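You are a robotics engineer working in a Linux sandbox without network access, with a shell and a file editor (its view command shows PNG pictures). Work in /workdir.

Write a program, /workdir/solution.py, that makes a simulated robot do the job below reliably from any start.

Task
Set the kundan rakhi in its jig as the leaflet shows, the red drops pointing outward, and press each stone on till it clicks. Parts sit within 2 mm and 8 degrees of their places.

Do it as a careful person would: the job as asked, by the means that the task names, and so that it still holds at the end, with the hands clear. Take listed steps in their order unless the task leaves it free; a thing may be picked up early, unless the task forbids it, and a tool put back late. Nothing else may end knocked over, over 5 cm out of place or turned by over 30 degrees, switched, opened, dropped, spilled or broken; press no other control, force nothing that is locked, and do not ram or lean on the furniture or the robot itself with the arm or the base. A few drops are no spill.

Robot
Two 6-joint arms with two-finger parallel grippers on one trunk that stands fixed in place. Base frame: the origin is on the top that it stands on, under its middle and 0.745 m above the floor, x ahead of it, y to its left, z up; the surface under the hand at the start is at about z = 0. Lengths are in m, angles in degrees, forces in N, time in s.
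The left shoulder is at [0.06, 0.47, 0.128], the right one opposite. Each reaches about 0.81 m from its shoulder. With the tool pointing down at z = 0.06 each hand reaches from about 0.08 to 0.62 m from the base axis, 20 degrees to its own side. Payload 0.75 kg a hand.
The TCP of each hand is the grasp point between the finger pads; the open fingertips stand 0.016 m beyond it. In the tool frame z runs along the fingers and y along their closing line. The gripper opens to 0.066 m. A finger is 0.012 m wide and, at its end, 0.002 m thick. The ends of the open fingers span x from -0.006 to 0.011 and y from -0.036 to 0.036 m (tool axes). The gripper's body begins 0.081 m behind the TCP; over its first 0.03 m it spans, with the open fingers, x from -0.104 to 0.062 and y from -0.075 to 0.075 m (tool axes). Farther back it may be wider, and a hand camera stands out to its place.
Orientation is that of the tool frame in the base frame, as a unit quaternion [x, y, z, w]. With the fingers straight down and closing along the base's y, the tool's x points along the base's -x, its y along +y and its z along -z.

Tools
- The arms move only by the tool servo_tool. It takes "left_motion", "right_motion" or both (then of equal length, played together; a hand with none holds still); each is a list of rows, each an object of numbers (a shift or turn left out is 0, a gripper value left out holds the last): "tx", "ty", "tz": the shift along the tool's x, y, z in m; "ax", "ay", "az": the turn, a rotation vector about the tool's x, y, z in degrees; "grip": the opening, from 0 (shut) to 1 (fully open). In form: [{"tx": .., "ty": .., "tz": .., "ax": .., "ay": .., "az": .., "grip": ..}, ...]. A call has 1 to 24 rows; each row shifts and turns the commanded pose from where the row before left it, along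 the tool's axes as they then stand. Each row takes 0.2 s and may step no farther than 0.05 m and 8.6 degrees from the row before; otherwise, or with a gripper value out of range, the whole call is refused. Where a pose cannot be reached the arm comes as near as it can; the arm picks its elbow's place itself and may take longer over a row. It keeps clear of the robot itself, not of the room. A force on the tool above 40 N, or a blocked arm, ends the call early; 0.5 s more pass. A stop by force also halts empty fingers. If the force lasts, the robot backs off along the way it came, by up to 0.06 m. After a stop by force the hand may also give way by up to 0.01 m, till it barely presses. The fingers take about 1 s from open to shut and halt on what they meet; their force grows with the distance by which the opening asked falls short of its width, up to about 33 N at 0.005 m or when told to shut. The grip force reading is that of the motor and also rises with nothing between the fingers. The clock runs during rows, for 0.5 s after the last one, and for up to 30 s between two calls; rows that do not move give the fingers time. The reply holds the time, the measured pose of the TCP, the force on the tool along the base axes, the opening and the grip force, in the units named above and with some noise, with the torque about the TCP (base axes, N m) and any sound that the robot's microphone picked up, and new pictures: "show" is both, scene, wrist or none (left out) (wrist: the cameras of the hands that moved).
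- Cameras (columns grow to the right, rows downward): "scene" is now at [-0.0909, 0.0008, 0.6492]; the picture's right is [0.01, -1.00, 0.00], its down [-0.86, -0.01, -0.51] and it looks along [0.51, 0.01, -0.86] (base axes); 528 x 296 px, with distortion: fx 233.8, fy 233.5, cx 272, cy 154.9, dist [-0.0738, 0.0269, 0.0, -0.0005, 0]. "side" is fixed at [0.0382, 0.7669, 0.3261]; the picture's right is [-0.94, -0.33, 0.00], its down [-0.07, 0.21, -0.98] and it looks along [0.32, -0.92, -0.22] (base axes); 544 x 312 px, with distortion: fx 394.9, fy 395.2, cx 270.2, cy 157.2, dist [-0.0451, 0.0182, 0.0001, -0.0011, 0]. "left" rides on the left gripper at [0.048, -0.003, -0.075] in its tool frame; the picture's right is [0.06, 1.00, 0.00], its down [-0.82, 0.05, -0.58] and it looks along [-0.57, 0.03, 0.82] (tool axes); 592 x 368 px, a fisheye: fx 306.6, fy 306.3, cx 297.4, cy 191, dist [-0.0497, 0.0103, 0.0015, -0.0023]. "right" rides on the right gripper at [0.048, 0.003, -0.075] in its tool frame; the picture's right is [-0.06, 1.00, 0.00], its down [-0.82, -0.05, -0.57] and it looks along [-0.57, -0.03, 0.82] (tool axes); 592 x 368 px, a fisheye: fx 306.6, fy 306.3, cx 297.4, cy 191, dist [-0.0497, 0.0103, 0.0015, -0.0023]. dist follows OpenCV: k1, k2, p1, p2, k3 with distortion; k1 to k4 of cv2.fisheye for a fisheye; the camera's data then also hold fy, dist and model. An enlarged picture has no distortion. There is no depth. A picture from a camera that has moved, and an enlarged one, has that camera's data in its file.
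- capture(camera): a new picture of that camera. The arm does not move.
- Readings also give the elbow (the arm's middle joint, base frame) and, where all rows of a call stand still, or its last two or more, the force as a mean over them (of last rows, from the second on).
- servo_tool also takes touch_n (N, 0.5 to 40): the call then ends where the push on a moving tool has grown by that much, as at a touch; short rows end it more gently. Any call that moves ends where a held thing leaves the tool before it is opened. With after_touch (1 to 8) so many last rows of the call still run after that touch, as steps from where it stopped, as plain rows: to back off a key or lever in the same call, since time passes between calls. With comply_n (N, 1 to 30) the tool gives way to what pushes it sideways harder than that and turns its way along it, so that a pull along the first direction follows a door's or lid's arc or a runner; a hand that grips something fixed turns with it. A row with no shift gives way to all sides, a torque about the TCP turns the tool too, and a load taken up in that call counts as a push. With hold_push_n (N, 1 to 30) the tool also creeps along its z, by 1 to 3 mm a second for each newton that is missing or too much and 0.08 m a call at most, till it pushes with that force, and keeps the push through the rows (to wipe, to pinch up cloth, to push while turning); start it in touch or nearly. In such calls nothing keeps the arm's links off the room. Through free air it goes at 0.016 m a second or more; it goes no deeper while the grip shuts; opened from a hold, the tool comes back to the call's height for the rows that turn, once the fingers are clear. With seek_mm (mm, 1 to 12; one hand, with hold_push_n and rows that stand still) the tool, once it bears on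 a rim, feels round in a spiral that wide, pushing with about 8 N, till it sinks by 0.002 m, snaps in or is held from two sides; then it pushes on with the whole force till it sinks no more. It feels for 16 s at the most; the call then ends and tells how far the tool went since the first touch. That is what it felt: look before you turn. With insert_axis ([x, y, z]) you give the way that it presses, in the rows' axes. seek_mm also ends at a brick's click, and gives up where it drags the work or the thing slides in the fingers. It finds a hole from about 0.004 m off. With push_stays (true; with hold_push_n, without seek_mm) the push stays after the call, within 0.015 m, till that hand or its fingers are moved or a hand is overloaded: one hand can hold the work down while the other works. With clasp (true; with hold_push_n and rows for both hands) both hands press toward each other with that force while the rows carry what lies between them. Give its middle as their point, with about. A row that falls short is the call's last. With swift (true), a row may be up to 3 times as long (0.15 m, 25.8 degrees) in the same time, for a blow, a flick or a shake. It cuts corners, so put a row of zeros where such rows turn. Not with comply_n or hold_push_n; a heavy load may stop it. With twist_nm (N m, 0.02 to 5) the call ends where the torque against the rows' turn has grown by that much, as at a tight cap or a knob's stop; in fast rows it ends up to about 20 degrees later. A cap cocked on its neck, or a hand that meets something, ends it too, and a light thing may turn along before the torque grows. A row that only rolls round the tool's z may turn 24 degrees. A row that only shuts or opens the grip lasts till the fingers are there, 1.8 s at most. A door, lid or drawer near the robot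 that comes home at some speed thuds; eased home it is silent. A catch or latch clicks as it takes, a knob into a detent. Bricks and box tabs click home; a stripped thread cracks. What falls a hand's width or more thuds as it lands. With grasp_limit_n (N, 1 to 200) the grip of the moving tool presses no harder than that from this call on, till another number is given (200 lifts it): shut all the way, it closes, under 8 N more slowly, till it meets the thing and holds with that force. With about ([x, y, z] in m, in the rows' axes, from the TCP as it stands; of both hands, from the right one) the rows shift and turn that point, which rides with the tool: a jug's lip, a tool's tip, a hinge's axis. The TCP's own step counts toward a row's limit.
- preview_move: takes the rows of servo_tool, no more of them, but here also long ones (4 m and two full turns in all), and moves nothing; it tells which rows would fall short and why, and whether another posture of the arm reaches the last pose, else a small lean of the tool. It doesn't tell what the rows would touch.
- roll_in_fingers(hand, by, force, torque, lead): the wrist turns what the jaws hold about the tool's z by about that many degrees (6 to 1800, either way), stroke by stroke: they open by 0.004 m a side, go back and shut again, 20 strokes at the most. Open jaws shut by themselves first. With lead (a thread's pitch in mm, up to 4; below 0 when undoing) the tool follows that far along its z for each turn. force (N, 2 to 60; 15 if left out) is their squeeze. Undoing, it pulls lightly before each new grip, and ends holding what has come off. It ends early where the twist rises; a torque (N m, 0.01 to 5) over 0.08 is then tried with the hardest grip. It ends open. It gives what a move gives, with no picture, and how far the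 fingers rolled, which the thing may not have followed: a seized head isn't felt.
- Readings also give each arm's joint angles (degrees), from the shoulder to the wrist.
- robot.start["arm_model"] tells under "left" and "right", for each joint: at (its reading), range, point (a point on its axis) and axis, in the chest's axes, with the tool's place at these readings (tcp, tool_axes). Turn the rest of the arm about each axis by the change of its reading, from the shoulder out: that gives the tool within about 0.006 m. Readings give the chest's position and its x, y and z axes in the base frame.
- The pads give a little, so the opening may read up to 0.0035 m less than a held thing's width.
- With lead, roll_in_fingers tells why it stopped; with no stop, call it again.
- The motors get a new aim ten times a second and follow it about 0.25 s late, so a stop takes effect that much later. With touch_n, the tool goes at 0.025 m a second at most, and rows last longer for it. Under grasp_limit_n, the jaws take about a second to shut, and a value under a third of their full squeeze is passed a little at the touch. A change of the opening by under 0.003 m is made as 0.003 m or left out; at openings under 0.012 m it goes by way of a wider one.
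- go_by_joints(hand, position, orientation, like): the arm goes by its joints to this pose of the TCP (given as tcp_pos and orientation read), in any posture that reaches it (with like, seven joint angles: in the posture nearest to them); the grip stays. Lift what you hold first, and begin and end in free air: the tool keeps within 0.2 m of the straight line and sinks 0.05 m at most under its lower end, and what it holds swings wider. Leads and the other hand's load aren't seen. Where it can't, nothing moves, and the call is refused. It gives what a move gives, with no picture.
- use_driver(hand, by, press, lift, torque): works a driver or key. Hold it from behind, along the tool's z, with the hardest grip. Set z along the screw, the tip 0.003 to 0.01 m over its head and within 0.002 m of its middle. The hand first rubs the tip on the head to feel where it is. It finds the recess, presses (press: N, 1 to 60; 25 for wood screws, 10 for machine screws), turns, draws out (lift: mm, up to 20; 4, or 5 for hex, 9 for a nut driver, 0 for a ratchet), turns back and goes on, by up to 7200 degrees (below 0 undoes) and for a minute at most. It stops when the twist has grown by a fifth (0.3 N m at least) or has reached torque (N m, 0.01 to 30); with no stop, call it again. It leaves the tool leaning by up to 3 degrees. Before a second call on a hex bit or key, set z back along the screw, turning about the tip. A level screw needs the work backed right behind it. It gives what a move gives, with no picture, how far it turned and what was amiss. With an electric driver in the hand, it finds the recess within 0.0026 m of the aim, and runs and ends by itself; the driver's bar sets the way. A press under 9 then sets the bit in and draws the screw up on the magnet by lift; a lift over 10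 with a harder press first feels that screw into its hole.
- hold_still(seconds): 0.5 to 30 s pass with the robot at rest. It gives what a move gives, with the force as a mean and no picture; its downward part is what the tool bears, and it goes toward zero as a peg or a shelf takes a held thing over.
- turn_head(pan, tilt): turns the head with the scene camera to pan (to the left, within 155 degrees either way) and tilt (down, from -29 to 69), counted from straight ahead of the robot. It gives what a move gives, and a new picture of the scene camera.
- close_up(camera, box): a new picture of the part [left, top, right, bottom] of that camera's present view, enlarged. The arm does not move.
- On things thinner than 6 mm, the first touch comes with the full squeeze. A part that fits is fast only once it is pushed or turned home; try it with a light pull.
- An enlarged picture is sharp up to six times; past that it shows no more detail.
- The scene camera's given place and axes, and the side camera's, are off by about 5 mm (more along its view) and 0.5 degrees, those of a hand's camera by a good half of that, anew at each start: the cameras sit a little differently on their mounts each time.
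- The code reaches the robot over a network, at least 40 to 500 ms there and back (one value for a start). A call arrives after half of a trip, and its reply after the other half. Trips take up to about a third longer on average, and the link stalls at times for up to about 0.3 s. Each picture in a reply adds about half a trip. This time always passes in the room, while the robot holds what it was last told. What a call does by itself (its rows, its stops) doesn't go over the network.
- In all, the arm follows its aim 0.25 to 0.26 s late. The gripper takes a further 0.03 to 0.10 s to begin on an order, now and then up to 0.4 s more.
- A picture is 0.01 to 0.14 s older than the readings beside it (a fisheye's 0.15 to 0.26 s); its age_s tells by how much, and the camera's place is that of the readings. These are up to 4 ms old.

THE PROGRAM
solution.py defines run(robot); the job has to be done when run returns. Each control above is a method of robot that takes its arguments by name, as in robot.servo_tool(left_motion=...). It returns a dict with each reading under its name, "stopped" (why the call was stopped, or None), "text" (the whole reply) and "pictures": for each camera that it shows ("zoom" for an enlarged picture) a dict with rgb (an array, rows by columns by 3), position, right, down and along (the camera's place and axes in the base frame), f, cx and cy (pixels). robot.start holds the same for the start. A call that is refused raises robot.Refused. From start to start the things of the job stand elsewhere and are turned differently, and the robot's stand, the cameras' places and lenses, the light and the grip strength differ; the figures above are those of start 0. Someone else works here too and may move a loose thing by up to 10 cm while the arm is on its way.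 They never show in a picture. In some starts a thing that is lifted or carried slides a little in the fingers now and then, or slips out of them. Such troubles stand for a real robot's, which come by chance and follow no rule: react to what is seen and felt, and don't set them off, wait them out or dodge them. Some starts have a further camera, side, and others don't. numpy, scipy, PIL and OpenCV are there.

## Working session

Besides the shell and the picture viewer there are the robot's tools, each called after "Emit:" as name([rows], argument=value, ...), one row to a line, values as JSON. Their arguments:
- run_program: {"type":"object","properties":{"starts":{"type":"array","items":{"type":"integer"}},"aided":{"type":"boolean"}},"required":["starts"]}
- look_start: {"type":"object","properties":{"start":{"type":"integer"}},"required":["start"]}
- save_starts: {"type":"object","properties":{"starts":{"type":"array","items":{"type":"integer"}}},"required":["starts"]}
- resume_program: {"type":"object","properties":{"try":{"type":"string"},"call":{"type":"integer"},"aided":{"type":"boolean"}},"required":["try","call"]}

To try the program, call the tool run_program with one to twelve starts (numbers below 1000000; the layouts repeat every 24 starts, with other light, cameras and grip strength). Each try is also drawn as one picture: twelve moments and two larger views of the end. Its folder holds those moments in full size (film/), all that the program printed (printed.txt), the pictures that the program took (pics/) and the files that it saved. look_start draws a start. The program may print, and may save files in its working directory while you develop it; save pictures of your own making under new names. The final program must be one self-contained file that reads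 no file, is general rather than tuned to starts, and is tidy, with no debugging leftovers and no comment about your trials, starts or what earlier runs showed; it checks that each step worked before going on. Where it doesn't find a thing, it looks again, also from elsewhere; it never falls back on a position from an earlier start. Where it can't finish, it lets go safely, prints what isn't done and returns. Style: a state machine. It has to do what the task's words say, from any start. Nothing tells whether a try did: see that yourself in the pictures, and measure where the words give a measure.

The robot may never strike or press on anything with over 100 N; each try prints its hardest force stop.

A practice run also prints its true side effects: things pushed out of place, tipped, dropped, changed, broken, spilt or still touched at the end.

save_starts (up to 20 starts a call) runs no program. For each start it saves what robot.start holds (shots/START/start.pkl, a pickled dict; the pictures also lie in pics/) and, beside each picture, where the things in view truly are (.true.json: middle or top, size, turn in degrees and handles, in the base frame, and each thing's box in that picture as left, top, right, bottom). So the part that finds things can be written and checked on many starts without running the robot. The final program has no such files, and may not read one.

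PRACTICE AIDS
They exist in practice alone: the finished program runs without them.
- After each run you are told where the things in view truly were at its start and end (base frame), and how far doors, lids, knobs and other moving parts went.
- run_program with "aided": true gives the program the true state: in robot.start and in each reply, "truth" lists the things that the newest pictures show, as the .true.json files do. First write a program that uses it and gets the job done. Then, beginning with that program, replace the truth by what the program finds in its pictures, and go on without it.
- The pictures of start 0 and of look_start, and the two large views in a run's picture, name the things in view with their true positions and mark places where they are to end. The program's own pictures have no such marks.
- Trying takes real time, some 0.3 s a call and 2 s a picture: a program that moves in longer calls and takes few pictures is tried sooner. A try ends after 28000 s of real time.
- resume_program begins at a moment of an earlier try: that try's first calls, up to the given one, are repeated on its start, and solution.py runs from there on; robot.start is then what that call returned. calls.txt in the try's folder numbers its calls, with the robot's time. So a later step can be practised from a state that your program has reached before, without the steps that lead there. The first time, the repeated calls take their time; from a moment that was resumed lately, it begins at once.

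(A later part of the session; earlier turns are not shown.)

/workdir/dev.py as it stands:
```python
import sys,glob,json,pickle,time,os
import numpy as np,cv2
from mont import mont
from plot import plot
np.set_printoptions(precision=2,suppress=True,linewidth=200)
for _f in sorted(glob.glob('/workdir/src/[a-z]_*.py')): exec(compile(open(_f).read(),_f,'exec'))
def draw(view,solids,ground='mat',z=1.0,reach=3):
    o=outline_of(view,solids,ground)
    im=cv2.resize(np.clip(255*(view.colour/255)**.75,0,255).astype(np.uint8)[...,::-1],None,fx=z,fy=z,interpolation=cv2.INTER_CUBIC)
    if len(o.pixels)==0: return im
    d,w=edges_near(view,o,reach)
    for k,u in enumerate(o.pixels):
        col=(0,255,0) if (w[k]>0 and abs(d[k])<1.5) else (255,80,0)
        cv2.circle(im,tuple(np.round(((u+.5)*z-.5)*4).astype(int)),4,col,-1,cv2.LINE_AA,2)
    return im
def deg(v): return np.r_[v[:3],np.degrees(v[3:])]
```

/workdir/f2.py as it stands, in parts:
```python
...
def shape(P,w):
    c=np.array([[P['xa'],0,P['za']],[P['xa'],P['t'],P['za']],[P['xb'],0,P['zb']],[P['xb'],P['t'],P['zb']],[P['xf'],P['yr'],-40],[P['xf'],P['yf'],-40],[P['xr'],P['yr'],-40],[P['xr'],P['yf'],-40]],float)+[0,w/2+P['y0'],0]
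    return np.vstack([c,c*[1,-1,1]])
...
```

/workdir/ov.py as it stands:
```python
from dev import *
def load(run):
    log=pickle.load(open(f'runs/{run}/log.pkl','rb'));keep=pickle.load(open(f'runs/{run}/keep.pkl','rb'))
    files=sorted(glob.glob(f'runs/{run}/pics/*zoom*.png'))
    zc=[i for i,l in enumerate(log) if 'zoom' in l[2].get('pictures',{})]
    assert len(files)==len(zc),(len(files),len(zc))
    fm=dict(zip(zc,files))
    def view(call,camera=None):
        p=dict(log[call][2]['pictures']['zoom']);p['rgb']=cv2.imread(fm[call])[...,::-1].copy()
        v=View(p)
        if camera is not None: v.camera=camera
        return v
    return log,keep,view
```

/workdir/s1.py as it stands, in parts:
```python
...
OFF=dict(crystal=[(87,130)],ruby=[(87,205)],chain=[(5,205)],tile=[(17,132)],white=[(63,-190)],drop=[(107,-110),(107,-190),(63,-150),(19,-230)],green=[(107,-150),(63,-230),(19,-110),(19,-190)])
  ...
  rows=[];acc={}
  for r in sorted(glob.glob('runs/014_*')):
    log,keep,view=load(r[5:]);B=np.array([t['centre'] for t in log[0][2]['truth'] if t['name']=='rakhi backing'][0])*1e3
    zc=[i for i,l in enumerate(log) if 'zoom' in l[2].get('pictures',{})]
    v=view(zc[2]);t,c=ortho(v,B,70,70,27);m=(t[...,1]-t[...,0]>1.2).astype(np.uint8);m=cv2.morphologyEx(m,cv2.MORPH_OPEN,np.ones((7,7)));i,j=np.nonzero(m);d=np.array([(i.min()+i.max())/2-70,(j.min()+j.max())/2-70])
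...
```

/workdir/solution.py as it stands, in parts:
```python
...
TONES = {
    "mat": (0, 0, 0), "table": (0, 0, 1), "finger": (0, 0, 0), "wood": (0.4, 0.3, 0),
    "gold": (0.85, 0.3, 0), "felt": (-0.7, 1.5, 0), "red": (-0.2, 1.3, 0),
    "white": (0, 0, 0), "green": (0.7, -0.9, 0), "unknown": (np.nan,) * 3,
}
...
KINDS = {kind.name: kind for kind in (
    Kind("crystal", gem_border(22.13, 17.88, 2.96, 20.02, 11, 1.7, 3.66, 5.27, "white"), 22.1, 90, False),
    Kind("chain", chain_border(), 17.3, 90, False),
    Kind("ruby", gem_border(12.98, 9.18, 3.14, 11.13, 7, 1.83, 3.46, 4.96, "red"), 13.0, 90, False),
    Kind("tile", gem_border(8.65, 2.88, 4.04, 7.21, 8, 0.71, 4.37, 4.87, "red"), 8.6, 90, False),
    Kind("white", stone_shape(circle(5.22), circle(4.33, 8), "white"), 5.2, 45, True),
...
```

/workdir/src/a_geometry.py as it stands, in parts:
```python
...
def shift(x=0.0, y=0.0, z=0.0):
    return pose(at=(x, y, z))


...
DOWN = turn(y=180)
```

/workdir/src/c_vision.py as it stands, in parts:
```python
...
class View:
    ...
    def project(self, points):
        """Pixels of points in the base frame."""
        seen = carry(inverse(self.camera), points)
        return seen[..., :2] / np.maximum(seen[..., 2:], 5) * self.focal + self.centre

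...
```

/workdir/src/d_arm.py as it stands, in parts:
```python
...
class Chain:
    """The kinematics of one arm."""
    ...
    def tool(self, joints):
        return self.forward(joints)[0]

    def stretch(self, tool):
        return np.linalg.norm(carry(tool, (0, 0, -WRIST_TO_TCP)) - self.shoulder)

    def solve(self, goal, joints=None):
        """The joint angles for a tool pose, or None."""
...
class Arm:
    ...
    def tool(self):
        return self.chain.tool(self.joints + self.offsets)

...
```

View /workdir/pics/m.png

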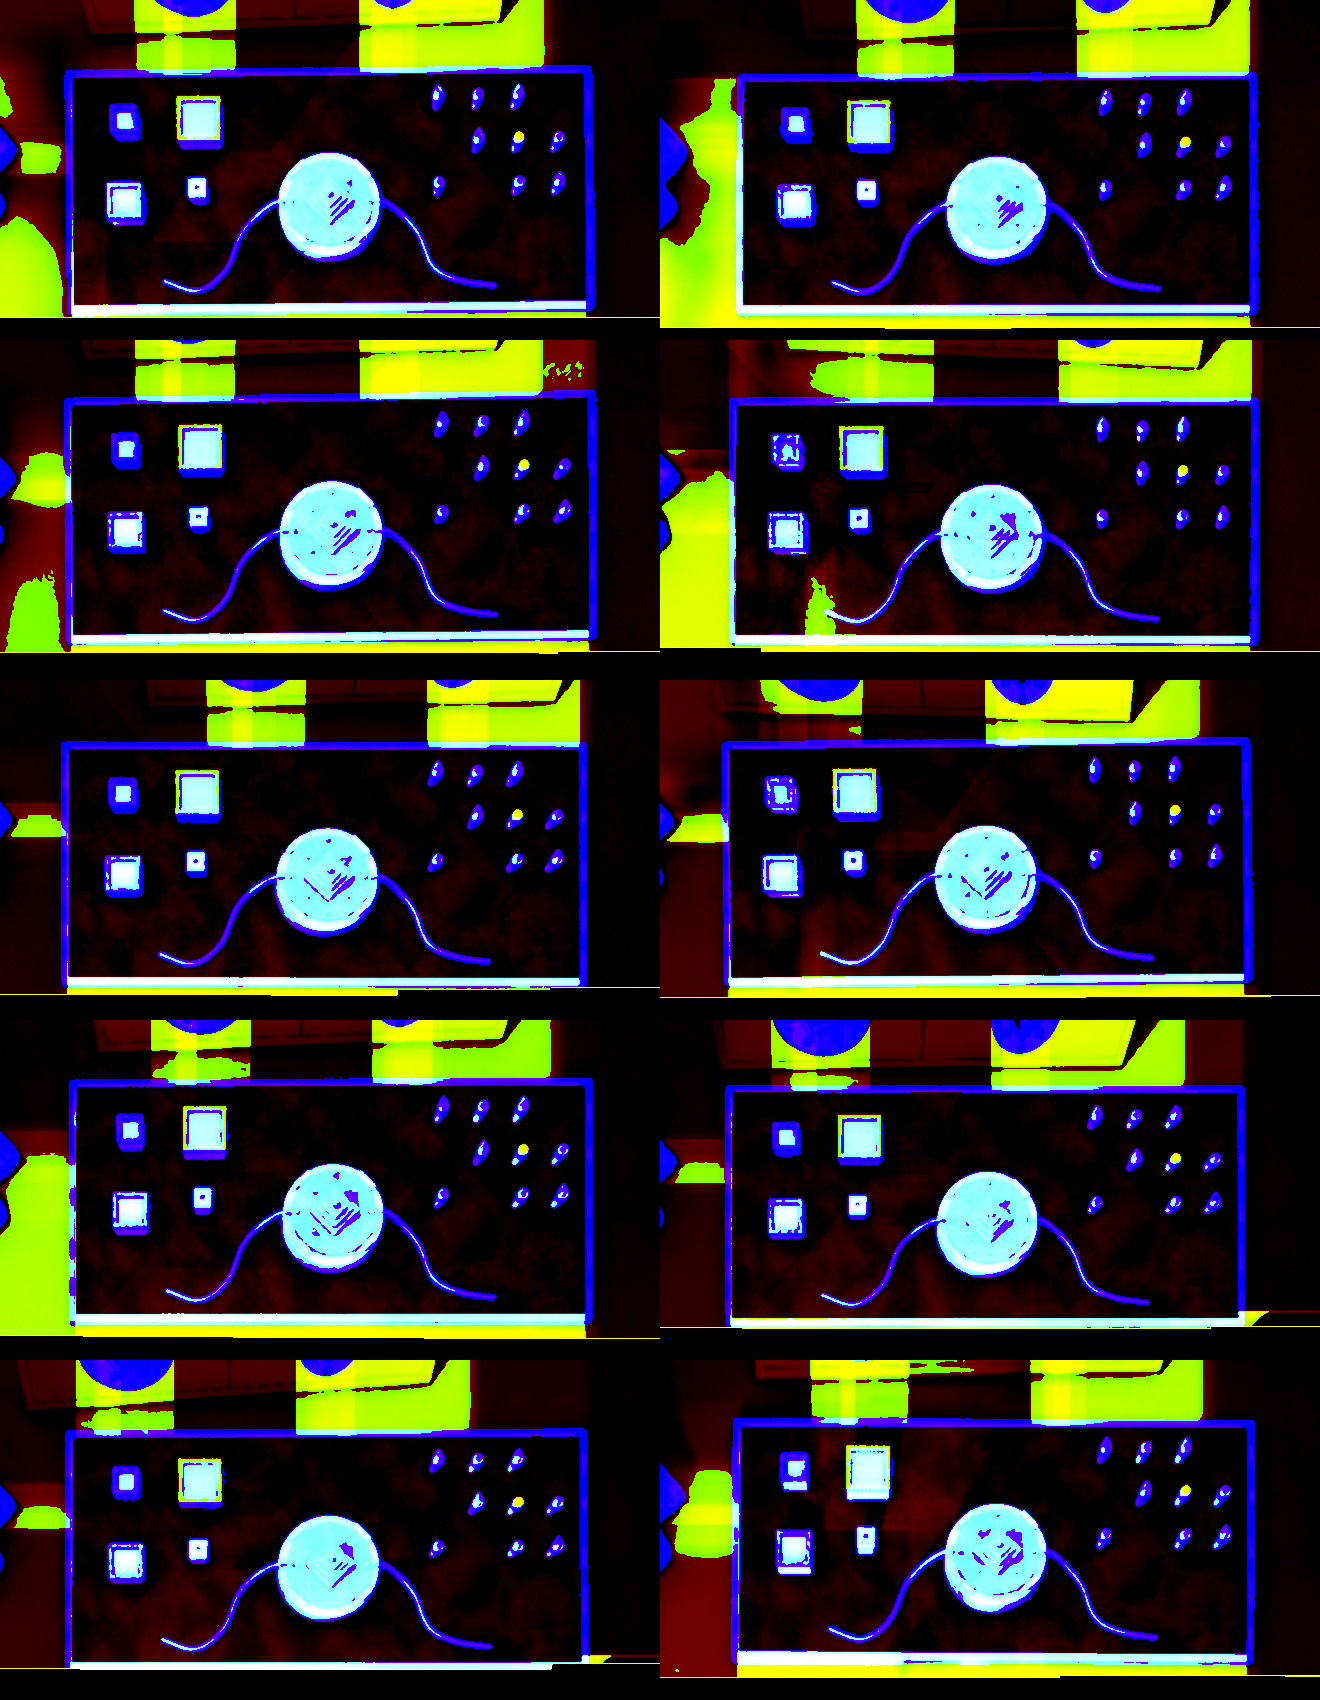

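```bash
cd /workdir && cat > src/e_survey.py <<'EOF'


# --------------------------------------------------------------------- survey

def disc_kernel(diameter):
    return cv2.getStructuringElement(cv2.MORPH_ELLIPSE, (int(diameter) | 1,) * 2)


@dataclass
class Patch:
    """Something that stands out from its ground, as seen from straight above."""
    points: np.ndarray
    tones: np.ndarray
    width: float
    ground: str

    def likeness(self, surface):
        wanted = np.array(TONES[surface])
        return self.tones @ wanted / np.linalg.norm(wanted) / np.sqrt((self.tones ** 2).sum(1) + 0.03)

    def doubt(self, width, surface):
        """How unlike it is to a thing of a given width and surface that lies on the mat."""
        colour = max(0.95 - np.percentile(self.likeness(surface), 90), 0) / 0.1
        size = (self.width - width - 2) / (2 + 0.05 * width)
        return colour ** 2 + size ** 2 + 4 * (self.ground != "mat")

    def middle(self, surface):
        alike = self.likeness(surface)
        points = self.points[alike > np.percentile(alike, 90) - 0.2]
        return (np.percentile(points, 3, axis=0) + np.percentile(points, 97, axis=0)) / 2


def patches_on(views, middle, reach, step):
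    """What stands out within reach of a point, taken to lie at that point's height."""
    across = np.arange(-reach, reach, step)
    points = np.dstack([*np.meshgrid(across, across), np.zeros((len(across),) * 2)]) + middle
    tones, margins = np.zeros(points.shape, np.float32), np.zeros(points.shape[:2])
    for view in views:
        pixels = view.project(points).astype(np.float32)
        margin = np.minimum(pixels, view.size - 1 - pixels).min(2)
        better = margin > margins
        tones[better] = cv2.remap(view.tone, pixels, None, cv2.INTER_LINEAR)[better]
        margins[better] = margin[better]
    seen = tones[margins > 0]
    tones -= np.median(seen[seen[:, 2] < np.percentile(seen[:, 2], 20)], 0)
    shadowless = cv2.morphologyEx(tones[..., 2], cv2.MORPH_CLOSE, disc_kernel(15 / step))
    ground = cv2.morphologyEx(shadowless, cv2.MORPH_OPEN, np.ones((int(65 / step),) * 2))
    tones[..., 2] -= ground
    marked = np.uint8((margins > 0) & ((np.hypot(tones[..., 0], tones[..., 1]) > 0.27) | (tones[..., 2] > 0.5)))
    marked = cv2.morphologyEx(marked, cv2.MORPH_CLOSE, disc_kernel(3 / step))
    _, holes, sizes, _ = cv2.connectedComponentsWithStats(1 - marked, connectivity=4)
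    marked[sizes[holes, cv2.CC_STAT_AREA] < (40 / step) ** 2] = 1
    count, labels = cv2.connectedComponents(cv2.morphologyEx(marked, cv2.MORPH_OPEN, disc_kernel(8 / step)))
    depth = cv2.distanceTransform(marked, cv2.DIST_L2, 5) * step
    patches = []
    for own in (labels == label for label in range(1, count)):
        width = 2 * depth[own].max() - step
        if np.ptp(points[own], axis=0).max() < 1.6 * width + 25:
            beside = (cv2.dilate(np.uint8(own), disc_kernel(20 / step)) > 0) & ~own
            bright = np.median(ground[beside] + tones[beside, 2]) > 0.65
            patches.append(Patch(points[own], tones[own], width, "table" if bright else "mat"))
    return patches
EOF
cat > s2.py <<'EOF'
from ov import *
from s1 import OFF
COL=dict(crystal='white',ruby='red',chain='gold',tile='gold',white='white',drop='red',green='green')
for r in sorted(glob.glob('runs/014_*')):
    log,keep,view=load(r[5:]);B=np.array([t['centre'] for t in log[0][2]['truth'] if t['name']=='rakhi backing'][0])*1e3
    zc=[i for i,l in enumerate(log) if 'zoom' in l[2].get('pictures',{})]
    t0=time.time()
    ps=sorted(patches_on([view(zc[0])],(350,0,27),600,3),key=lambda p:p.doubt(100,'felt'))
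    print(r[9:],'B',ps[0].middle('felt')[:2]-B[:2],[(round(float(p.doubt(100,'felt')),1),round(p.width)) for p in ps[:3]],end=' ')
    pp=patches_on([view(c) for c in zc[1:]],ps[0].middle('felt')-[0,0,1],330,1)
    b=min(pp,key=lambda p:p.doubt(100,'felt'));print(b.middle('felt')[:2]-B[:2],len(pp));B=b.middle('felt')
    out=[]
    for k,ps in OFF.items():
        kind=KINDS[k];f=lambda p:p.doubt(2*kind.half,COL[k]);sp=sorted(pp,key=f)
        d=[min(np.linalg.norm(s.middle(COL[k])[:2]-B[:2]-p) for p in ps) for s in sp];n=len(ps)
        out.append('%s %.1f|%.1f(%.1f,w%.0f)'%(k,f(sp[n-1]),f(sp[n]),max(d[:n]),sp[0].width))
    print('   ',' '.join(out),round(time.time()-t0,1))
EOF
python3 s2.py
```

```text
start10 B [546.5 267. ] [(4.3, 106), (4.7, 97), (5.9, 93)] [246.5 142.5] 2Traceback (most recent call last):
  File "/workdir/s2.py", line 16, in <module>
    out.append('%s %.1f|%.1f(%.1f,w%.0f)'%(k,f(sp[n-1]),f(sp[n]),max(d[:n]),sp[0].width))
                                               ~~^^^^^
IndexError: list index out of range
```

```bash
cd /workdir && sed -i 's|cv2.MORPH_OPEN, disc_kernel(8 / step)|cv2.MORPH_OPEN, disc_kernel(9)|; s|cv2.MORPH_CLOSE, disc_kernel(3 / step)|cv2.MORPH_CLOSE, disc_kernel(3)|' src/e_survey.py && python3 s2.py
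```

```text
start10 B [0.5 1.5] [(0.0, 102), (4.3, 106), (4.7, 97)] [-3.   0.5] 23
    crystal 0.1|2.0(3.0,w47) ruby 2.1|20.7(2.1,w33) chain 1.3|1.4(72.5,w33) tile 1.4|4.7(5.0,w23) white 0.0|3.6(1.8,w12) drop 0.4|23.5(5.1,w12) green 0.3|31.7(3.6,w12) 0.4
start11 B [-2.5 -4. ] [(0.0, 101), (4.2, 105), (7.6, 89)] [-6.  -7.5] 27
    crystal 0.0|0.2(159.3,w47) ruby 1.1|20.4(3.6,w31) chain 0.7|2.6(5.1,w40) tile 1.7|4.8(3.9,w23) white 0.1|0.1(221.9,w13) drop 0.4|32.7(3.5,w13) green 0.3|31.3(2.1,w12) 0.4
start19 B [10.  -0.5] [(0.0, 101), (4.9, 108), (5.2, 95)] [ 8.  -2.5] 25
    crystal 0.3|3.3(2.9,w47) ruby 1.1|19.6(3.2,w31) chain 0.4|2.5(4.3,w39) tile 1.7|4.2(3.4,w23) white 0.1|5.4(3.9,w12) drop 0.2|30.8(8.0,w13) green 0.1|31.8(6.5,w12) 0.4
start2 B [ 7. -2.] [(0.0, 101), (4.0, 102), (4.2, 100)] [ 5. -2.] 22
    crystal 0.1|2.8(1.1,w47) ruby 3.9|20.7(0.7,w33) chain 1.0|1.4(76.0,w33) tile 1.8|4.8(3.0,w23) white 0.2|1.8(1.2,w11) drop 0.3|28.4(4.7,w12) green 0.3|33.1(3.2,w12) 0.4
start20 B [4. 3.] [(0.0, 101), (4.9, 109), (8.1, 88)] [1.5 2. ] 22
    crystal 0.3|3.3(1.5,w45) ruby 1.1|23.0(0.7,w31) chain 0.4|2.7(1.3,w39) tile 1.7|6.0(1.1,w23) white 0.1|0.3(0.5,w12) drop 0.0|32.8(3.4,w12) green 0.1|32.0(1.9,w12) 0.4
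start27 B [7. 7.] [(0.0, 101), (4.0, 101), (4.4, 99)] [4.5 4. ] 21
    crystal 0.1|2.3(3.0,w47) ruby 3.4|20.7(2.9,w33) chain 1.0|1.4(73.6,w33) tile 1.8|4.8(4.5,w23) white 0.3|3.6(1.6,w11) drop 0.1|33.3(4.5,w12) green 0.2|33.9(3.5,w12) 0.4
start37 B [ 9.5 -1.5] [(0.4, 98), (5.7, 94), (5.8, 93)] [ 7.  -4.5] 23
    crystal 0.5|4.7(3.0,w43) ruby 0.3|24.1(2.1,w29) chain 0.0|3.3(5.2,w37) tile 0.8|6.6(5.0,w22) white 0.1|0.1(183.0,w13) drop 0.1|30.0(2.5,w12) green 0.2|28.6(1.5,w12) 0.4
start4 B [0. 3.] [(0.9, 95), (4.2, 105), (6.3, 92)] [-1.  1.] 22
    crystal 0.3|5.0(3.2,w45) ruby 0.5|23.0(2.8,w29) chain 0.0|4.5(3.6,w37) tile 0.4|4.7(3.6,w21) white 0.1|0.2(2.6,w12) drop 0.0|30.3(2.7,w12) green 0.1|27.4(2.5,w12) 0.4
start46 B [-4.32  0.18] [(0.0, 101), (4.3, 106), (6.8, 91)] [-5.32 -0.32] 25
    crystal 0.1|3.3(3.0,w45) ruby 0.4|23.0(2.2,w29) chain 0.4|4.4(2.7,w39) tile 1.8|5.3(2.7,w23) white 0.1|2.0(4.6,w12) drop 0.1|32.8(3.0,w12) green 0.1|31.0(1.2,w12) 0.4
start8 B [11. -3.] [(0.1, 100), (6.0, 93), (6.0, 93)] [ 7. -6.] 20
    crystal 0.1|3.9(7.4,w45) ruby 0.9|23.0(3.5,w31) chain 0.4|2.3(5.7,w39) tile 1.7|6.0(5.1,w23) white 0.1|0.3(5.4,w12) drop 0.1|29.7(2.2,w12) green 0.2|32.5(1.6,w12) 0.4
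```

```bash
cd /workdir && cat > s3.py <<'EOF'
from ov import *
from s1 import OFF
acc={}
names=['white','wood','gold','red','green'];W=np.array([TONES[n] for n in names]);W=W/np.linalg.norm(W,axis=1,keepdims=True)
for r in sorted(glob.glob('runs/014_*')):
    log,keep,view=load(r[5:])
    zc=[i for i,l in enumerate(log) if 'zoom' in l[2].get('pictures',{})]
    ps=sorted(patches_on([view(zc[0])],(350,0,27),600,3),key=lambda p:p.doubt(100,'felt'))
    pp=patches_on([view(c) for c in zc[1:]],ps[0].middle('felt')-[0,0,1],330,1)
    b=min(pp,key=lambda p:p.doubt(100,'felt'));B=b.middle('felt')
    for k,ps in OFF.items():
        for o in ps[:1]:
            p=min(pp,key=lambda p:np.linalg.norm(p.points.mean(0)[:2]-B[:2]-o))
            c=(p.tones@W.T);cl=c.argmax(1)[c.max(1)>.4]
            acc.setdefault(k,[]).append(np.r_[p.width-2*KINDS[k].half,np.bincount(cl,minlength=5)/len(c)])
print(names)
for k,a in acc.items(): print(k,np.min(a,0),np.max(a,0))
EOF
python3 s3.py
```

```text
['white', 'wood', 'gold', 'red', 'green']
crystal [-0.81  0.02  0.62  0.11  0.    0.  ] [2.8  0.11 0.77 0.22 0.   0.  ]
ruby [3.   0.   0.21 0.22 0.14 0.  ] [7.   0.   0.36 0.4  0.37 0.  ]
chain [2.4  0.   0.33 0.49 0.   0.  ] [6.4  0.   0.42 0.58 0.   0.  ]
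tile [3.8 0.  0.  0.5 0.  0. ] [5.8  0.   0.35 0.9  0.   0.  ]
white [0.6  0.27 0.19 0.23 0.   0.  ] [1.78 0.39 0.3  0.29 0.   0.  ]
drop [1.39 0.   0.1  0.3  0.19 0.  ] [2.6  0.   0.29 0.39 0.32 0.  ]
green [0.6  0.   0.11 0.34 0.   0.22] [1.78 0.   0.21 0.48 0.   0.28]
```

```bash
cd /workdir && cat > src/e_survey.py <<'EOF'


# --------------------------------------------------------------------- survey

# The share of a thing's patch that its telling surface takes at the least.
SHARES = {"wood": 1.0, "gold": 0.45, "white": 0.15, "red": 0.15, "green": 0.15}


@dataclass
class Patch:
    """Something that stands out from its ground, as seen from straight above."""
    middle: np.ndarray
    width: float
    shares: dict
    ground: str

    def doubt(self, width, surface):
        """How unlike it is to a thing of a given width and surface that lies on the mat."""
        colour = 3 * max(1 - self.shares[surface] / SHARES[surface], 0)
        size = (self.width - width - 3) / (1.5 + 0.04 * width)
        return colour ** 2 + size ** 2 + 5 * (self.ground != "mat")


def chart_of(views, middle, reach, step):
    """A level around a point: its points, and their tones against those of the mat."""
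    across = np.arange(-reach, reach, step)
    points = np.dstack([*np.meshgrid(across, across), np.zeros((len(across),) * 2)]) + middle
    tones, margins = np.zeros(points.shape, np.float32), np.zeros(points.shape[:2])
    for view in views:
        pixels = view.project(points).astype(np.float32)
        margin = np.minimum(pixels, view.size - 1 - pixels).min(2)
        better = margin > margins
        tones[better] = cv2.remap(view.tone, pixels, None, cv2.INTER_LINEAR)[better]
        margins[better] = margin[better]
    seen = tones[margins > 0]
    tones[margins > 0] -= np.median(seen[seen[:, 2] < np.percentile(seen[:, 2], 20)], 0)
    return points, tones


def patches_on(views, middle, reach, step):
    """What stands out within reach of a point, taken to lie at that point's height."""
    def worked(image, operation, diameter):
        return cv2.morphologyEx(image, operation, cv2.getStructuringElement(cv2.MORPH_ELLIPSE, (diameter,) * 2))

    points, tones = chart_of(views, middle, reach, step)
    light = tones[..., 2].copy()
    tones[..., 2] -= worked(worked(light, cv2.MORPH_CLOSE, 15 // step), cv2.MORPH_OPEN, 75 // step)
    marked = np.uint8((np.hypot(tones[..., 0], tones[..., 1]) > 0.27) | (tones[..., 2] > 0.5))
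    marked = worked(marked, cv2.MORPH_CLOSE, 3)
    _, holes, sizes, _ = cv2.connectedComponentsWithStats(1 - marked, connectivity=4)
    marked[sizes[holes, cv2.CC_STAT_AREA] < (40 / step) ** 2] = 1
    count, labels = cv2.connectedComponents(worked(marked, cv2.MORPH_OPEN, 9))
    depth = cv2.distanceTransform(marked, cv2.DIST_L2, 5)
    surfaces = np.array([TONES[surface] / np.linalg.norm(TONES[surface]) for surface in SHARES])
    patches = []
    for own in (labels == label for label in range(1, count)):
        width = (2 * depth[own].max() - 1) * step
        if np.ptp(points[own], axis=0).max() < 1.6 * width + 25:
            amounts = tones[own] @ surfaces.T
            shares = np.bincount(amounts.argmax(1), amounts.max(1) > 0.4, len(SHARES)) / own.sum()
            beside = (worked(np.uint8(own), cv2.MORPH_DILATE, 21 // step) > 0) & ~own
            patches.append(Patch(points[own].mean(0), width, dict(zip(SHARES, shares)),
                                 "table" if np.median(light[beside]) > 0.65 else "mat"))
    return patches
EOF
cat > s2.py <<'EOF'
from ov import *
from s1 import OFF
COL=dict(crystal='white',ruby='red',chain='gold',tile='gold',white='white',drop='red',green='green')
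for r in sorted(glob.glob('runs/014_*')):
    log,keep,view=load(r[5:]);B=np.array([t['centre'] for t in log[0][2]['truth'] if t['name']=='rakhi backing'][0])*1e3
    zc=[i for i,l in enumerate(log) if 'zoom' in l[2].get('pictures',{})]
    t0=time.time()
    ps=sorted(patches_on([view(zc[0])],(350,0,19),600,3),key=lambda p:p.doubt(100,'red'))
    print(r[9:],'B',ps[0].middle[:2]-B[:2],[(round(float(p.doubt(100,'red')),1),round(p.width)) for p in ps[:3]],end=' ')
    pp=patches_on([view(c) for c in zc[1:]],ps[0].middle,330,1)
    b=min(pp,key=lambda p:p.doubt(100,'red'));print(b.middle[:2]-B[:2],len(pp));B=b.middle
    out=[]
    for k,ps in OFF.items():
        kind=KINDS[k];f=lambda p:p.doubt(2*kind.half,COL[k]);sp=sorted(pp,key=f)
        d=[min(np.linalg.norm(s.middle[:2]-B[:2]-p) for p in ps) for s in sp];n=len(ps)
        out.append('%s %.1f|%.1f(%.1f)'%(k,f(sp[n-1]),f(sp[n]),max(d[:n])))
    print('   ',' '.join(out),round(time.time()-t0,1))
EOF
python3 s2.py
```

```text
start10 B [0.79 0.79] [(0.0, 103), (5.5, 99), (7.0, 95)] [-2.36 -0.03] 26
    crystal 1.4|5.6(2.3) ruby 2.0|13.2(2.5) chain 1.4|3.6(1.8) tile 1.6|2.7(1.4) white 0.7|0.7(202.7) drop 0.4|9.4(4.7) green 1.1|9.0(3.8) 0.6
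start11 B [-2.32 -6.6 ] [(0.1, 101), (5.1, 105), (8.3, 93)] [-5.91 -8.09] 26
    crystal 4.5|12.6(3.7) ruby 0.6|10.6(2.3) chain 1.4|3.5(1.8) tile 1.6|9.7(1.0) white 0.7|3.5(1.4) drop 0.0|9.0(3.1) green 1.6|9.0(1.9) 0.5
start19 B [10.5  -2.08] [(0.0, 102), (5.9, 98), (7.0, 95)] [ 8.09 -2.76] 28
    crystal 5.5|7.6(1.9) ruby 0.6|14.6(2.7) chain 0.2|7.1(2.7) tile 1.6|5.1(1.6) white 0.7|2.7(4.8) drop 0.0|9.0(7.8) green 0.4|9.0(6.3) 0.5
start2 B [ 7.37 -1.45] [(0.0, 104), (5.3, 100), (5.3, 106)] [ 5.28 -2.35] 22
    crystal 1.4|5.1(0.7) ruby 2.6|12.6(2.1) chain 2.8|3.5(82.7) tile 2.7|3.3(2.4) white 0.7|0.7(184.2) drop 0.0|9.0(4.2) green 1.6|9.0(3.0) 0.5
start20 B [4.14 1.56] [(0.1, 101), (7.1, 111), (11.2, 89)] [1.65 1.54] 23
    crystal 4.5|11.2(1.0) ruby 0.4|14.6(1.0) chain 0.2|7.1(1.1) tile 1.2|5.0(1.3) white 0.7|5.7(0.9) drop 0.4|9.4(3.0) green 0.7|9.4(1.7) 0.5
start27 B [7.42 6.06] [(0.1, 101), (5.0, 102), (5.1, 101)] [4.41 3.64] 23
    crystal 4.9|11.7(2.5) ruby 4.4|9.0(2.8) chain 1.8|2.1(80.7) tile 1.6|11.6(1.8) white 0.4|1.6(199.5) drop 0.4|9.4(5.1) green 1.6|9.0(3.7) 0.5
start37 B [ 9.88 -3.11] [(0.3, 100), (7.0, 95), (8.3, 93)] [ 6.3  -4.51] 22
    crystal 2.9|8.1(1.7) ruby 0.0|15.6(1.0) chain 0.0|9.1(1.3) tile 0.1|9.1(1.3) white 0.7|5.0(1.4) drop 0.7|9.7(3.6) green 0.7|9.4(2.0) 0.5
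start4 B [1.11 0.86] [(0.9, 98), (5.3, 106), (9.2, 92)] [-1.27  1.05] 21
    crystal 6.9|15.3(3.0) ruby 0.0|15.6(2.5) chain 0.2|9.2(2.5) tile 0.1|6.3(1.8) white 0.7|7.3(1.3) drop 0.4|9.4(2.6) green 0.7|9.4(1.5) 0.5
start46 B [-2.52  0.92] [(0.1, 101), (5.3, 106), (9.2, 92)] [-4.75  0.03] 25
    crystal 0.8|5.5(2.0) ruby 0.0|14.6(1.9) chain 0.2|10.5(1.4) tile 1.6|10.6(1.3) white 0.0|0.4(482.4) drop 0.4|9.0(2.5) green 0.7|9.0(1.5) 0.5
start8 B [ 9.1  -5.62] [(0.1, 101), (7.1, 111), (7.6, 94)] [ 6.65 -6.62] 22
    crystal 5.1|13.2(3.8) ruby 0.6|14.4(3.0) chain 0.2|7.1(2.5) tile 0.1|10.6(2.5) white 0.4|4.3(0.5) drop 0.7|9.4(2.1) green 0.7|9.4(1.0) 0.5
```

```bash
cd /workdir && python3 - <<'EOF'
s=open('src/e_survey.py').read()
s=s.replace('''            patches.append(Patch(''','''            if 'DBG' in globals(): DBG.append((points[own].mean(0)-middle,width,shares,np.percentile(light[beside],[20,50,80])))
            patches.append(Patch(''')
open('/tmp/e.py','w').write(s)
EOF
cat > s3.py <<'EOF'
from ov import *
exec(open('/tmp/e.py').read())
for r in sorted(glob.glob('runs/014_*')):
    log,keep,view=load(r[5:])
    zc=[i for i,l in enumerate(log) if 'zoom' in l[2].get('pictures',{})]
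    DBG=[];ps=sorted(patches_on([view(zc[0])],(350,0,19),600,3),key=lambda p:p.doubt(100,'red'))
    DBG=[];pp=patches_on([view(c) for c in zc[1:]],ps[0].middle,330,1)
    on=[d for d in DBG if -100<d[0][0]<140 and abs(d[0][1])<260]
    print(r,len(on),np.max([d[3] for d in on],0))
    for d in DBG:
        if not(-100<d[0][0]<140 and abs(d[0][1])<260) and d[3][1]<.8: print('   ',*d)
EOF
python3 s3.py
```

```text
runs/014_start10 16 [0.15 1.   1.17]
    [ 261.94 -175.13    0.  ] 15.0 [0. 0. 1. 0. 0.] [0.   0.28 1.33]
    [127.9 262.5   0. ] 9.0 [0.   0.01 0.   0.   0.  ] [0.2  0.69 0.85]
    [ 54. 263.   0.] 7.7875996 [0.67 0.17 0.   0.   0.  ] [-0.35  0.44  0.62]
    [ 46.81 276.66   0.  ] 11.7876 [0. 0. 1. 0. 0.] [0.46 0.62 0.74]
    [ 48.24 297.06   0.  ] 9.0 [0. 0. 1. 0. 0.] [0.66 0.72 0.83]
    [ 53.98 324.23   0.  ] 23.768997 [0.   0.68 0.   0.   0.  ] [0.2 0.5 0.9]
runs/014_start11 16 [0.28 1.09 1.16]
    [ -34. -261.    0.] 9.0 [0.   0.25 0.   0.   0.  ] [0.03 0.67 0.92]
    [   4. -261.    0.] 7.7875996 [0.   0.43 0.   0.   0.  ] [0.01 0.66 0.9 ]
    [  24.5 -261.     0. ] 7.7875996 [0.  0.3 0.  0.  0. ] [0.01 0.66 0.91]
    [ 290.43 -232.36    0.  ] 17.0 [0. 0. 1. 0. 0.] [0.   0.16 1.17]
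    [ 54.44 322.39   0.  ] 32.168995 [0.   0.73 0.   0.   0.  ] [-0.07  0.48  0.7 ]
    [ -0.39 326.35   0.  ] 13.3938 [0.   0.55 0.   0.   0.  ] [-0.13  0.06  0.21]
runs/014_start19 14 [-0.02  0.02  0.09]
    [   5.95 -265.      0.  ] 7.3938 [0.   0.45 0.   0.   0.  ] [0.03 0.74 0.96]
    [  22. -265.    0.] 7.7875996 [0.   0.43 0.   0.   0.  ] [0.03 0.74 0.96]
    [  42.29 -265.      0.  ] 7.7875996 [0.   0.44 0.   0.   0.  ] [0.02 0.74 0.98]
    [  76.16 -265.      0.  ] 9.0 [0.   0.42 0.   0.   0.  ] [-0.    0.74  0.97]
    [ 104.08 -265.      0.  ] 7.7875996 [0.   0.43 0.   0.   0.  ] [0.03 0.72 0.97]
    [ 242.67 -171.22    0.  ] 16.5752 [0. 0. 1. 0. 0.] [0.   0.15 1.23]
    [ 55.96 325.23   0.  ] 19.375198 [0.   0.65 0.   0.   0.  ] [0.44 0.76 0.92]
runs/014_start2 14 [0.09 0.14 0.2 ]
    [ 243.83 -212.72    0.  ] 15.0 [0. 0. 1. 0. 0.] [0.   0.31 1.37]
    [ 50.18 268.94   0.  ] 15.0 [0.4  0.   0.56 0.   0.  ] [0.03 0.72 0.98]
    [ 59.17 323.88   0.  ] 24.199997 [0.   0.67 0.   0.   0.  ] [0.24 0.65 0.85]
runs/014_start20 15 [0.34 0.97 1.06]
    [ 247.54 -244.95    0.  ] 18.5752 [0. 0. 1. 0. 0.] [0.   0.26 1.21]
runs/014_start27 15 [0.23 1.   1.16]
    [ 146.98 -162.72    0.  ] 28.981396 [0.22 0.1  0.62 0.   0.  ] [0.2  0.63 1.19]
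    [ 254.52 -148.24    0.  ] 14.5938 [0. 0. 1. 0. 0.] [0.   0.35 1.42]
    [ 55.37 323.44   0.  ] 26.999996 [0.   0.66 0.   0.   0.  ] [0.28 0.74 0.94]
runs/014_start37 16 [0.52 1.08 1.16]
    [ 252.45 -178.44    0.  ] 21.0 [0. 0. 1. 0. 0.] [0.   0.43 1.3 ]
runs/014_start4 17 [0.54 1.   1.1 ]
    [ 238.31 -149.81    0.  ] 18.5752 [0. 0. 1. 0. 0.] [0.   0.35 1.23]
runs/014_start46 17 [0.28 1.05 1.1 ]
    [ -89.02 -266.87    0.  ] 17.393799 [0.42 0.   0.55 0.   0.  ] [0.   0.05 0.94]
    [ 242.93 -108.67    0.  ] 15.0 [0. 0. 1. 0. 0.] [0.   0.32 1.26]
    [-97.79 264.73   0.  ] 13.0 [0.5 0.  0.5 0.  0. ] [0.   0.48 1.22]
runs/014_start8 18 [0.22 1.09 1.16]
    [ 255.06 -178.34    0.  ] 17.393799 [0. 0. 1. 0. 0.] [0.   0.33 1.26]
```

```bash
cd /workdir && python3 - <<'EOF'
s=open('src/e_survey.py').read()
s=s.replace('''    tones[margins > 0] -= np.median(seen[seen[:, 2] < np.percentile(seen[:, 2], 20)], 0)
''','''    tones -= np.median(seen[seen[:, 2] < np.percentile(seen[:, 2], 20)], 0)
    tones[margins <= 0] = TONES["table"]
''')
s=s.replace('''"table" if np.median(light[beside]) > 0.65 else "mat"''','''"table" if np.percentile(light[beside], 75) > 0.55 else "mat"''')
s=s.replace('''        size = (self.width - width - 3) / (1.5 + 0.04 * width)
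        return colour ** 2 + size ** 2 + 5 * (self.ground != "mat")''','''        foreign = 3 * min(max(self.shares[gem] / SHARES[gem] for gem in {"red", "green"} - {surface}), 1)
        size = (self.width - width - 3) / (1.5 + 0.04 * width)
        return colour ** 2 + foreign ** 2 + size ** 2 + 6 * (self.ground != "mat")''')
open('src/e_survey.py','w').write(s)
EOF
python3 s2.py
```

```text
start10 B [0.79 0.79] [(0.0, 103), (6.5, 99), (8.0, 95)] [-2.36 -0.03] 25
    crystal 1.4|12.6(2.3) ruby 2.0|14.6(2.5) chain 1.4|12.6(1.8) tile 1.6|8.7(1.4) white 0.7|6.7(2.3) drop 0.4|9.7(4.7) green 1.1|9.7(3.8) 0.6
start11 B [-2.32 -6.6 ] [(0.1, 101), (6.1, 105), (9.3, 93)] [-5.91 -8.09] 26
    crystal 4.5|12.6(3.7) ruby 0.6|14.6(2.3) chain 1.4|9.5(1.8) tile 1.6|9.7(1.0) white 0.7|6.4(1.4) drop 0.0|9.0(3.1) green 1.6|9.0(1.9) 0.5
start19 B [10.5  -2.08] [(0.0, 102), (6.9, 98), (8.0, 95)] [ 8.09 -2.76] 27
    crystal 5.5|15.3(1.9) ruby 0.6|14.6(2.7) chain 0.2|13.9(2.7) tile 1.6|6.1(1.6) white 0.7|14.5(4.8) drop 0.0|9.7(7.8) green 0.4|9.7(6.3) 0.5
start2 B [ 7.37 -1.45] [(0.0, 104), (6.3, 100), (6.3, 106)] [ 5.28 -2.35] 22
    crystal 1.4|10.7(0.7) ruby 2.6|13.2(2.1) chain 3.5|10.2(2.0) tile 2.7|9.3(2.4) white 0.7|6.7(2.1) drop 0.0|9.7(4.2) green 1.6|9.7(3.0) 0.5
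start20 B [4.14 1.56] [(0.1, 101), (8.1, 111), (12.2, 89)] [1.65 1.54] 22
    crystal 4.5|15.3(1.0) ruby 0.4|15.4(1.0) chain 0.2|12.1(1.1) tile 1.2|6.0(1.3) white 0.7|6.7(0.9) drop 0.4|9.7(3.0) green 0.7|9.7(1.7) 0.5
start27 B [7.42 6.06] [(0.1, 101), (6.0, 102), (6.1, 101)] [4.41 3.64] 22
    crystal 4.9|11.7(2.5) ruby 4.4|14.6(2.8) chain 2.1|8.2(2.0) tile 1.6|15.7(1.8) white 1.6|18.0(3.0) drop 0.4|10.6(5.1) green 1.6|10.6(3.7) 0.5
start37 B [ 9.88 -3.11] [(0.3, 100), (8.0, 95), (9.3, 93)] [ 6.3  -4.51] 21
    crystal 2.9|18.0(1.7) ruby 0.0|16.6(1.0) chain 0.0|9.1(1.3) tile 0.1|12.5(1.3) white 0.7|6.0(1.4) drop 0.7|9.7(3.6) green 0.7|9.7(2.0) 0.5
start4 B [1.11 0.86] [(0.9, 98), (6.3, 106), (10.2, 92)] [-1.27  1.05] 22
    crystal 6.9|15.3(3.0) ruby 0.0|16.6(2.5) chain 0.2|9.2(2.5) tile 0.1|7.3(1.8) white 0.7|13.4(1.3) drop 0.4|9.7(2.6) green 0.7|9.7(1.5) 0.5
start46 B [-2.52  0.92] [(0.1, 101), (6.3, 106), (10.2, 92)] [-4.75  0.03] 23
    crystal 0.8|15.3(2.0) ruby 0.0|14.6(1.9) chain 0.2|11.6(1.4) tile 1.6|11.6(1.3) white 0.4|6.0(0.7) drop 0.4|9.4(2.5) green 0.7|9.4(1.5) 0.6
start8 B [ 9.1  -5.62] [(0.1, 101), (8.1, 111), (8.6, 94)] [ 6.65 -6.62] 22
    crystal 5.1|15.3(3.8) ruby 0.6|15.4(3.0) chain 0.2|11.9(2.5) tile 0.1|14.5(2.5) white 0.4|14.6(0.5) drop 0.7|9.4(2.1) green 0.7|9.4(1.0) 0.5
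```

```bash
cd /workdir && python3 - <<'EOF'
from ov import *
log,keep,view=load('010_start9')
st=log[0][2];c=Chain(st['arm_model']['left'],np.array(st['chest position']))
print(c.points,c.axes,np.degrees(c.limits),sep='\n')
for e in (0,10,20,30,40,50,60,90):
    print(e,[round(c.stretch(c.tool(np.radians([0,60,s*e,0,90,0])))) for s in (1,-1)])
for i,l in enumerate(log):
    if 'heard' in l[2].get('text','') or l[2].get('stopped'): print(i,l[2].get('stopped'),l[2].get('heard'),[k for k in l[2] if not k.startswith(('left','right'))])
print(log[295][2]['text'])
t0=time.time()
for k in range(50): c.solve(shift(350,200,40)@DOWN)
print((time.time()-t0)/50)
for s in (500,560,575,590,600,605,610):
    T=shift(60+np.sqrt(s*s-112**2),470,40)@DOWN;q=c.solve(T);print(s,round(c.stretch(T)),None if q is None else np.degrees(q))
EOF
```

```text
[[ 60.  470.   79.9]
 [ 60.  470.  127.9]
 [150.9 352.6 395.3]
 [272.6 195.6 418.8]
 [333.4 117.1 430.5]
 [332.  118.6 325.8]]
[[ 0.    0.   -1.  ]
 [ 0.79  0.61  0.  ]
 [ 0.79  0.61  0.  ]
 [-0.61  0.79 -0.12]
 [ 0.79  0.61 -0.  ]
 [ 0.01 -0.01  1.  ]]
[[-175.  175.]
 [-104.   70.]
 [   2.  178.]
 [-175.  175.]
 [-105.  126.]
 [-175.  175.]]
0 [603, 603]
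10 [606, 595]
20 [604, 583]
30 [598, 567]
40 [587, 546]
50 [572, 521]
60 [552, 492]
90 [468, 384]
295 None snap ['stopped', 'text', 't', 'chest position', 'chest axes', 'head pan, tilt', 'heard', 'truth', 'pictures']
382 None snap ['stopped', 'text', 't', 'chest position', 'chest axes', 'head pan, tilt', 'heard', 'truth', 'pictures']
390 stopped in row 2 (right hand): the force on the tool passed its limit at 45 N (the readings are from after the stop); the commanded pose is now the measured one None ['stopped', 'text', 't', 'chest position', 'chest axes', 'head pan, tilt', 'stops so far', 'stopped in row 2 (right hand)', 'truth', 'pictures']
t: 332.9
left_tcp_pos: [0.3198, 0.4264, 0.2308]
left_orientation: [-0.015, 1.0, -0.017, -0.012]
left_wrist_force: [3.7, -0.7, -3.3]
left_moment: [0.04, -0.23, 0.06]
left_width: 0.066
left_gripper_force: 0.1
left_joint angles: [7.9, -17.3, 0.0, 107.7, 2.1, 90.8, 9.6]
left_elbow: [0.0281, 0.4739, 0.4319]
right_tcp_pos: [0.3003, 0.0171, 0.0598]
right_orientation: [0.034, 0.999, 0.022, -0.019]
right_wrist_force: [4.0, 8.5, 10.0]
right_moment: [-0.29, 0.1, 0.02]
right_width: 0.0092
right_gripper_force: 32.8
right_joint angles: [62.6, 41.4, 0.0, 59.0, 3.2, 78.2, 65.8]
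right_elbow: [0.1722, -0.2539, 0.3139]
right joints allow a turn about the tool's z of: [110.0, -240.0]
chest position: [0.0, 0.0, 0.1279]
chest axes: [[1.0, 0.0, 0.0001], [0.0, 1.0, 0.0], [-0.0001, 0.0, 1.0]]
head pan, tilt: [21.6, 57.1]
heard: snap
0.001140742301940918
500 500 [-0.   31.86 79.97 -0.01 68.22 -0.05]
560 560 [-0.   45.06 56.07 -0.   78.91 -0.05]
575 575 [-0.   49.4  47.92 -0.   82.73 -0.05]
590 590 [-0.   54.87 37.45 -0.   87.73 -0.05]
600 600 [-0.   60.18 27.09 -0.   92.78 -0.05]
605 605 [-0.   65.21 17.11 -0.   97.72 -0.05]
610 610 None
```

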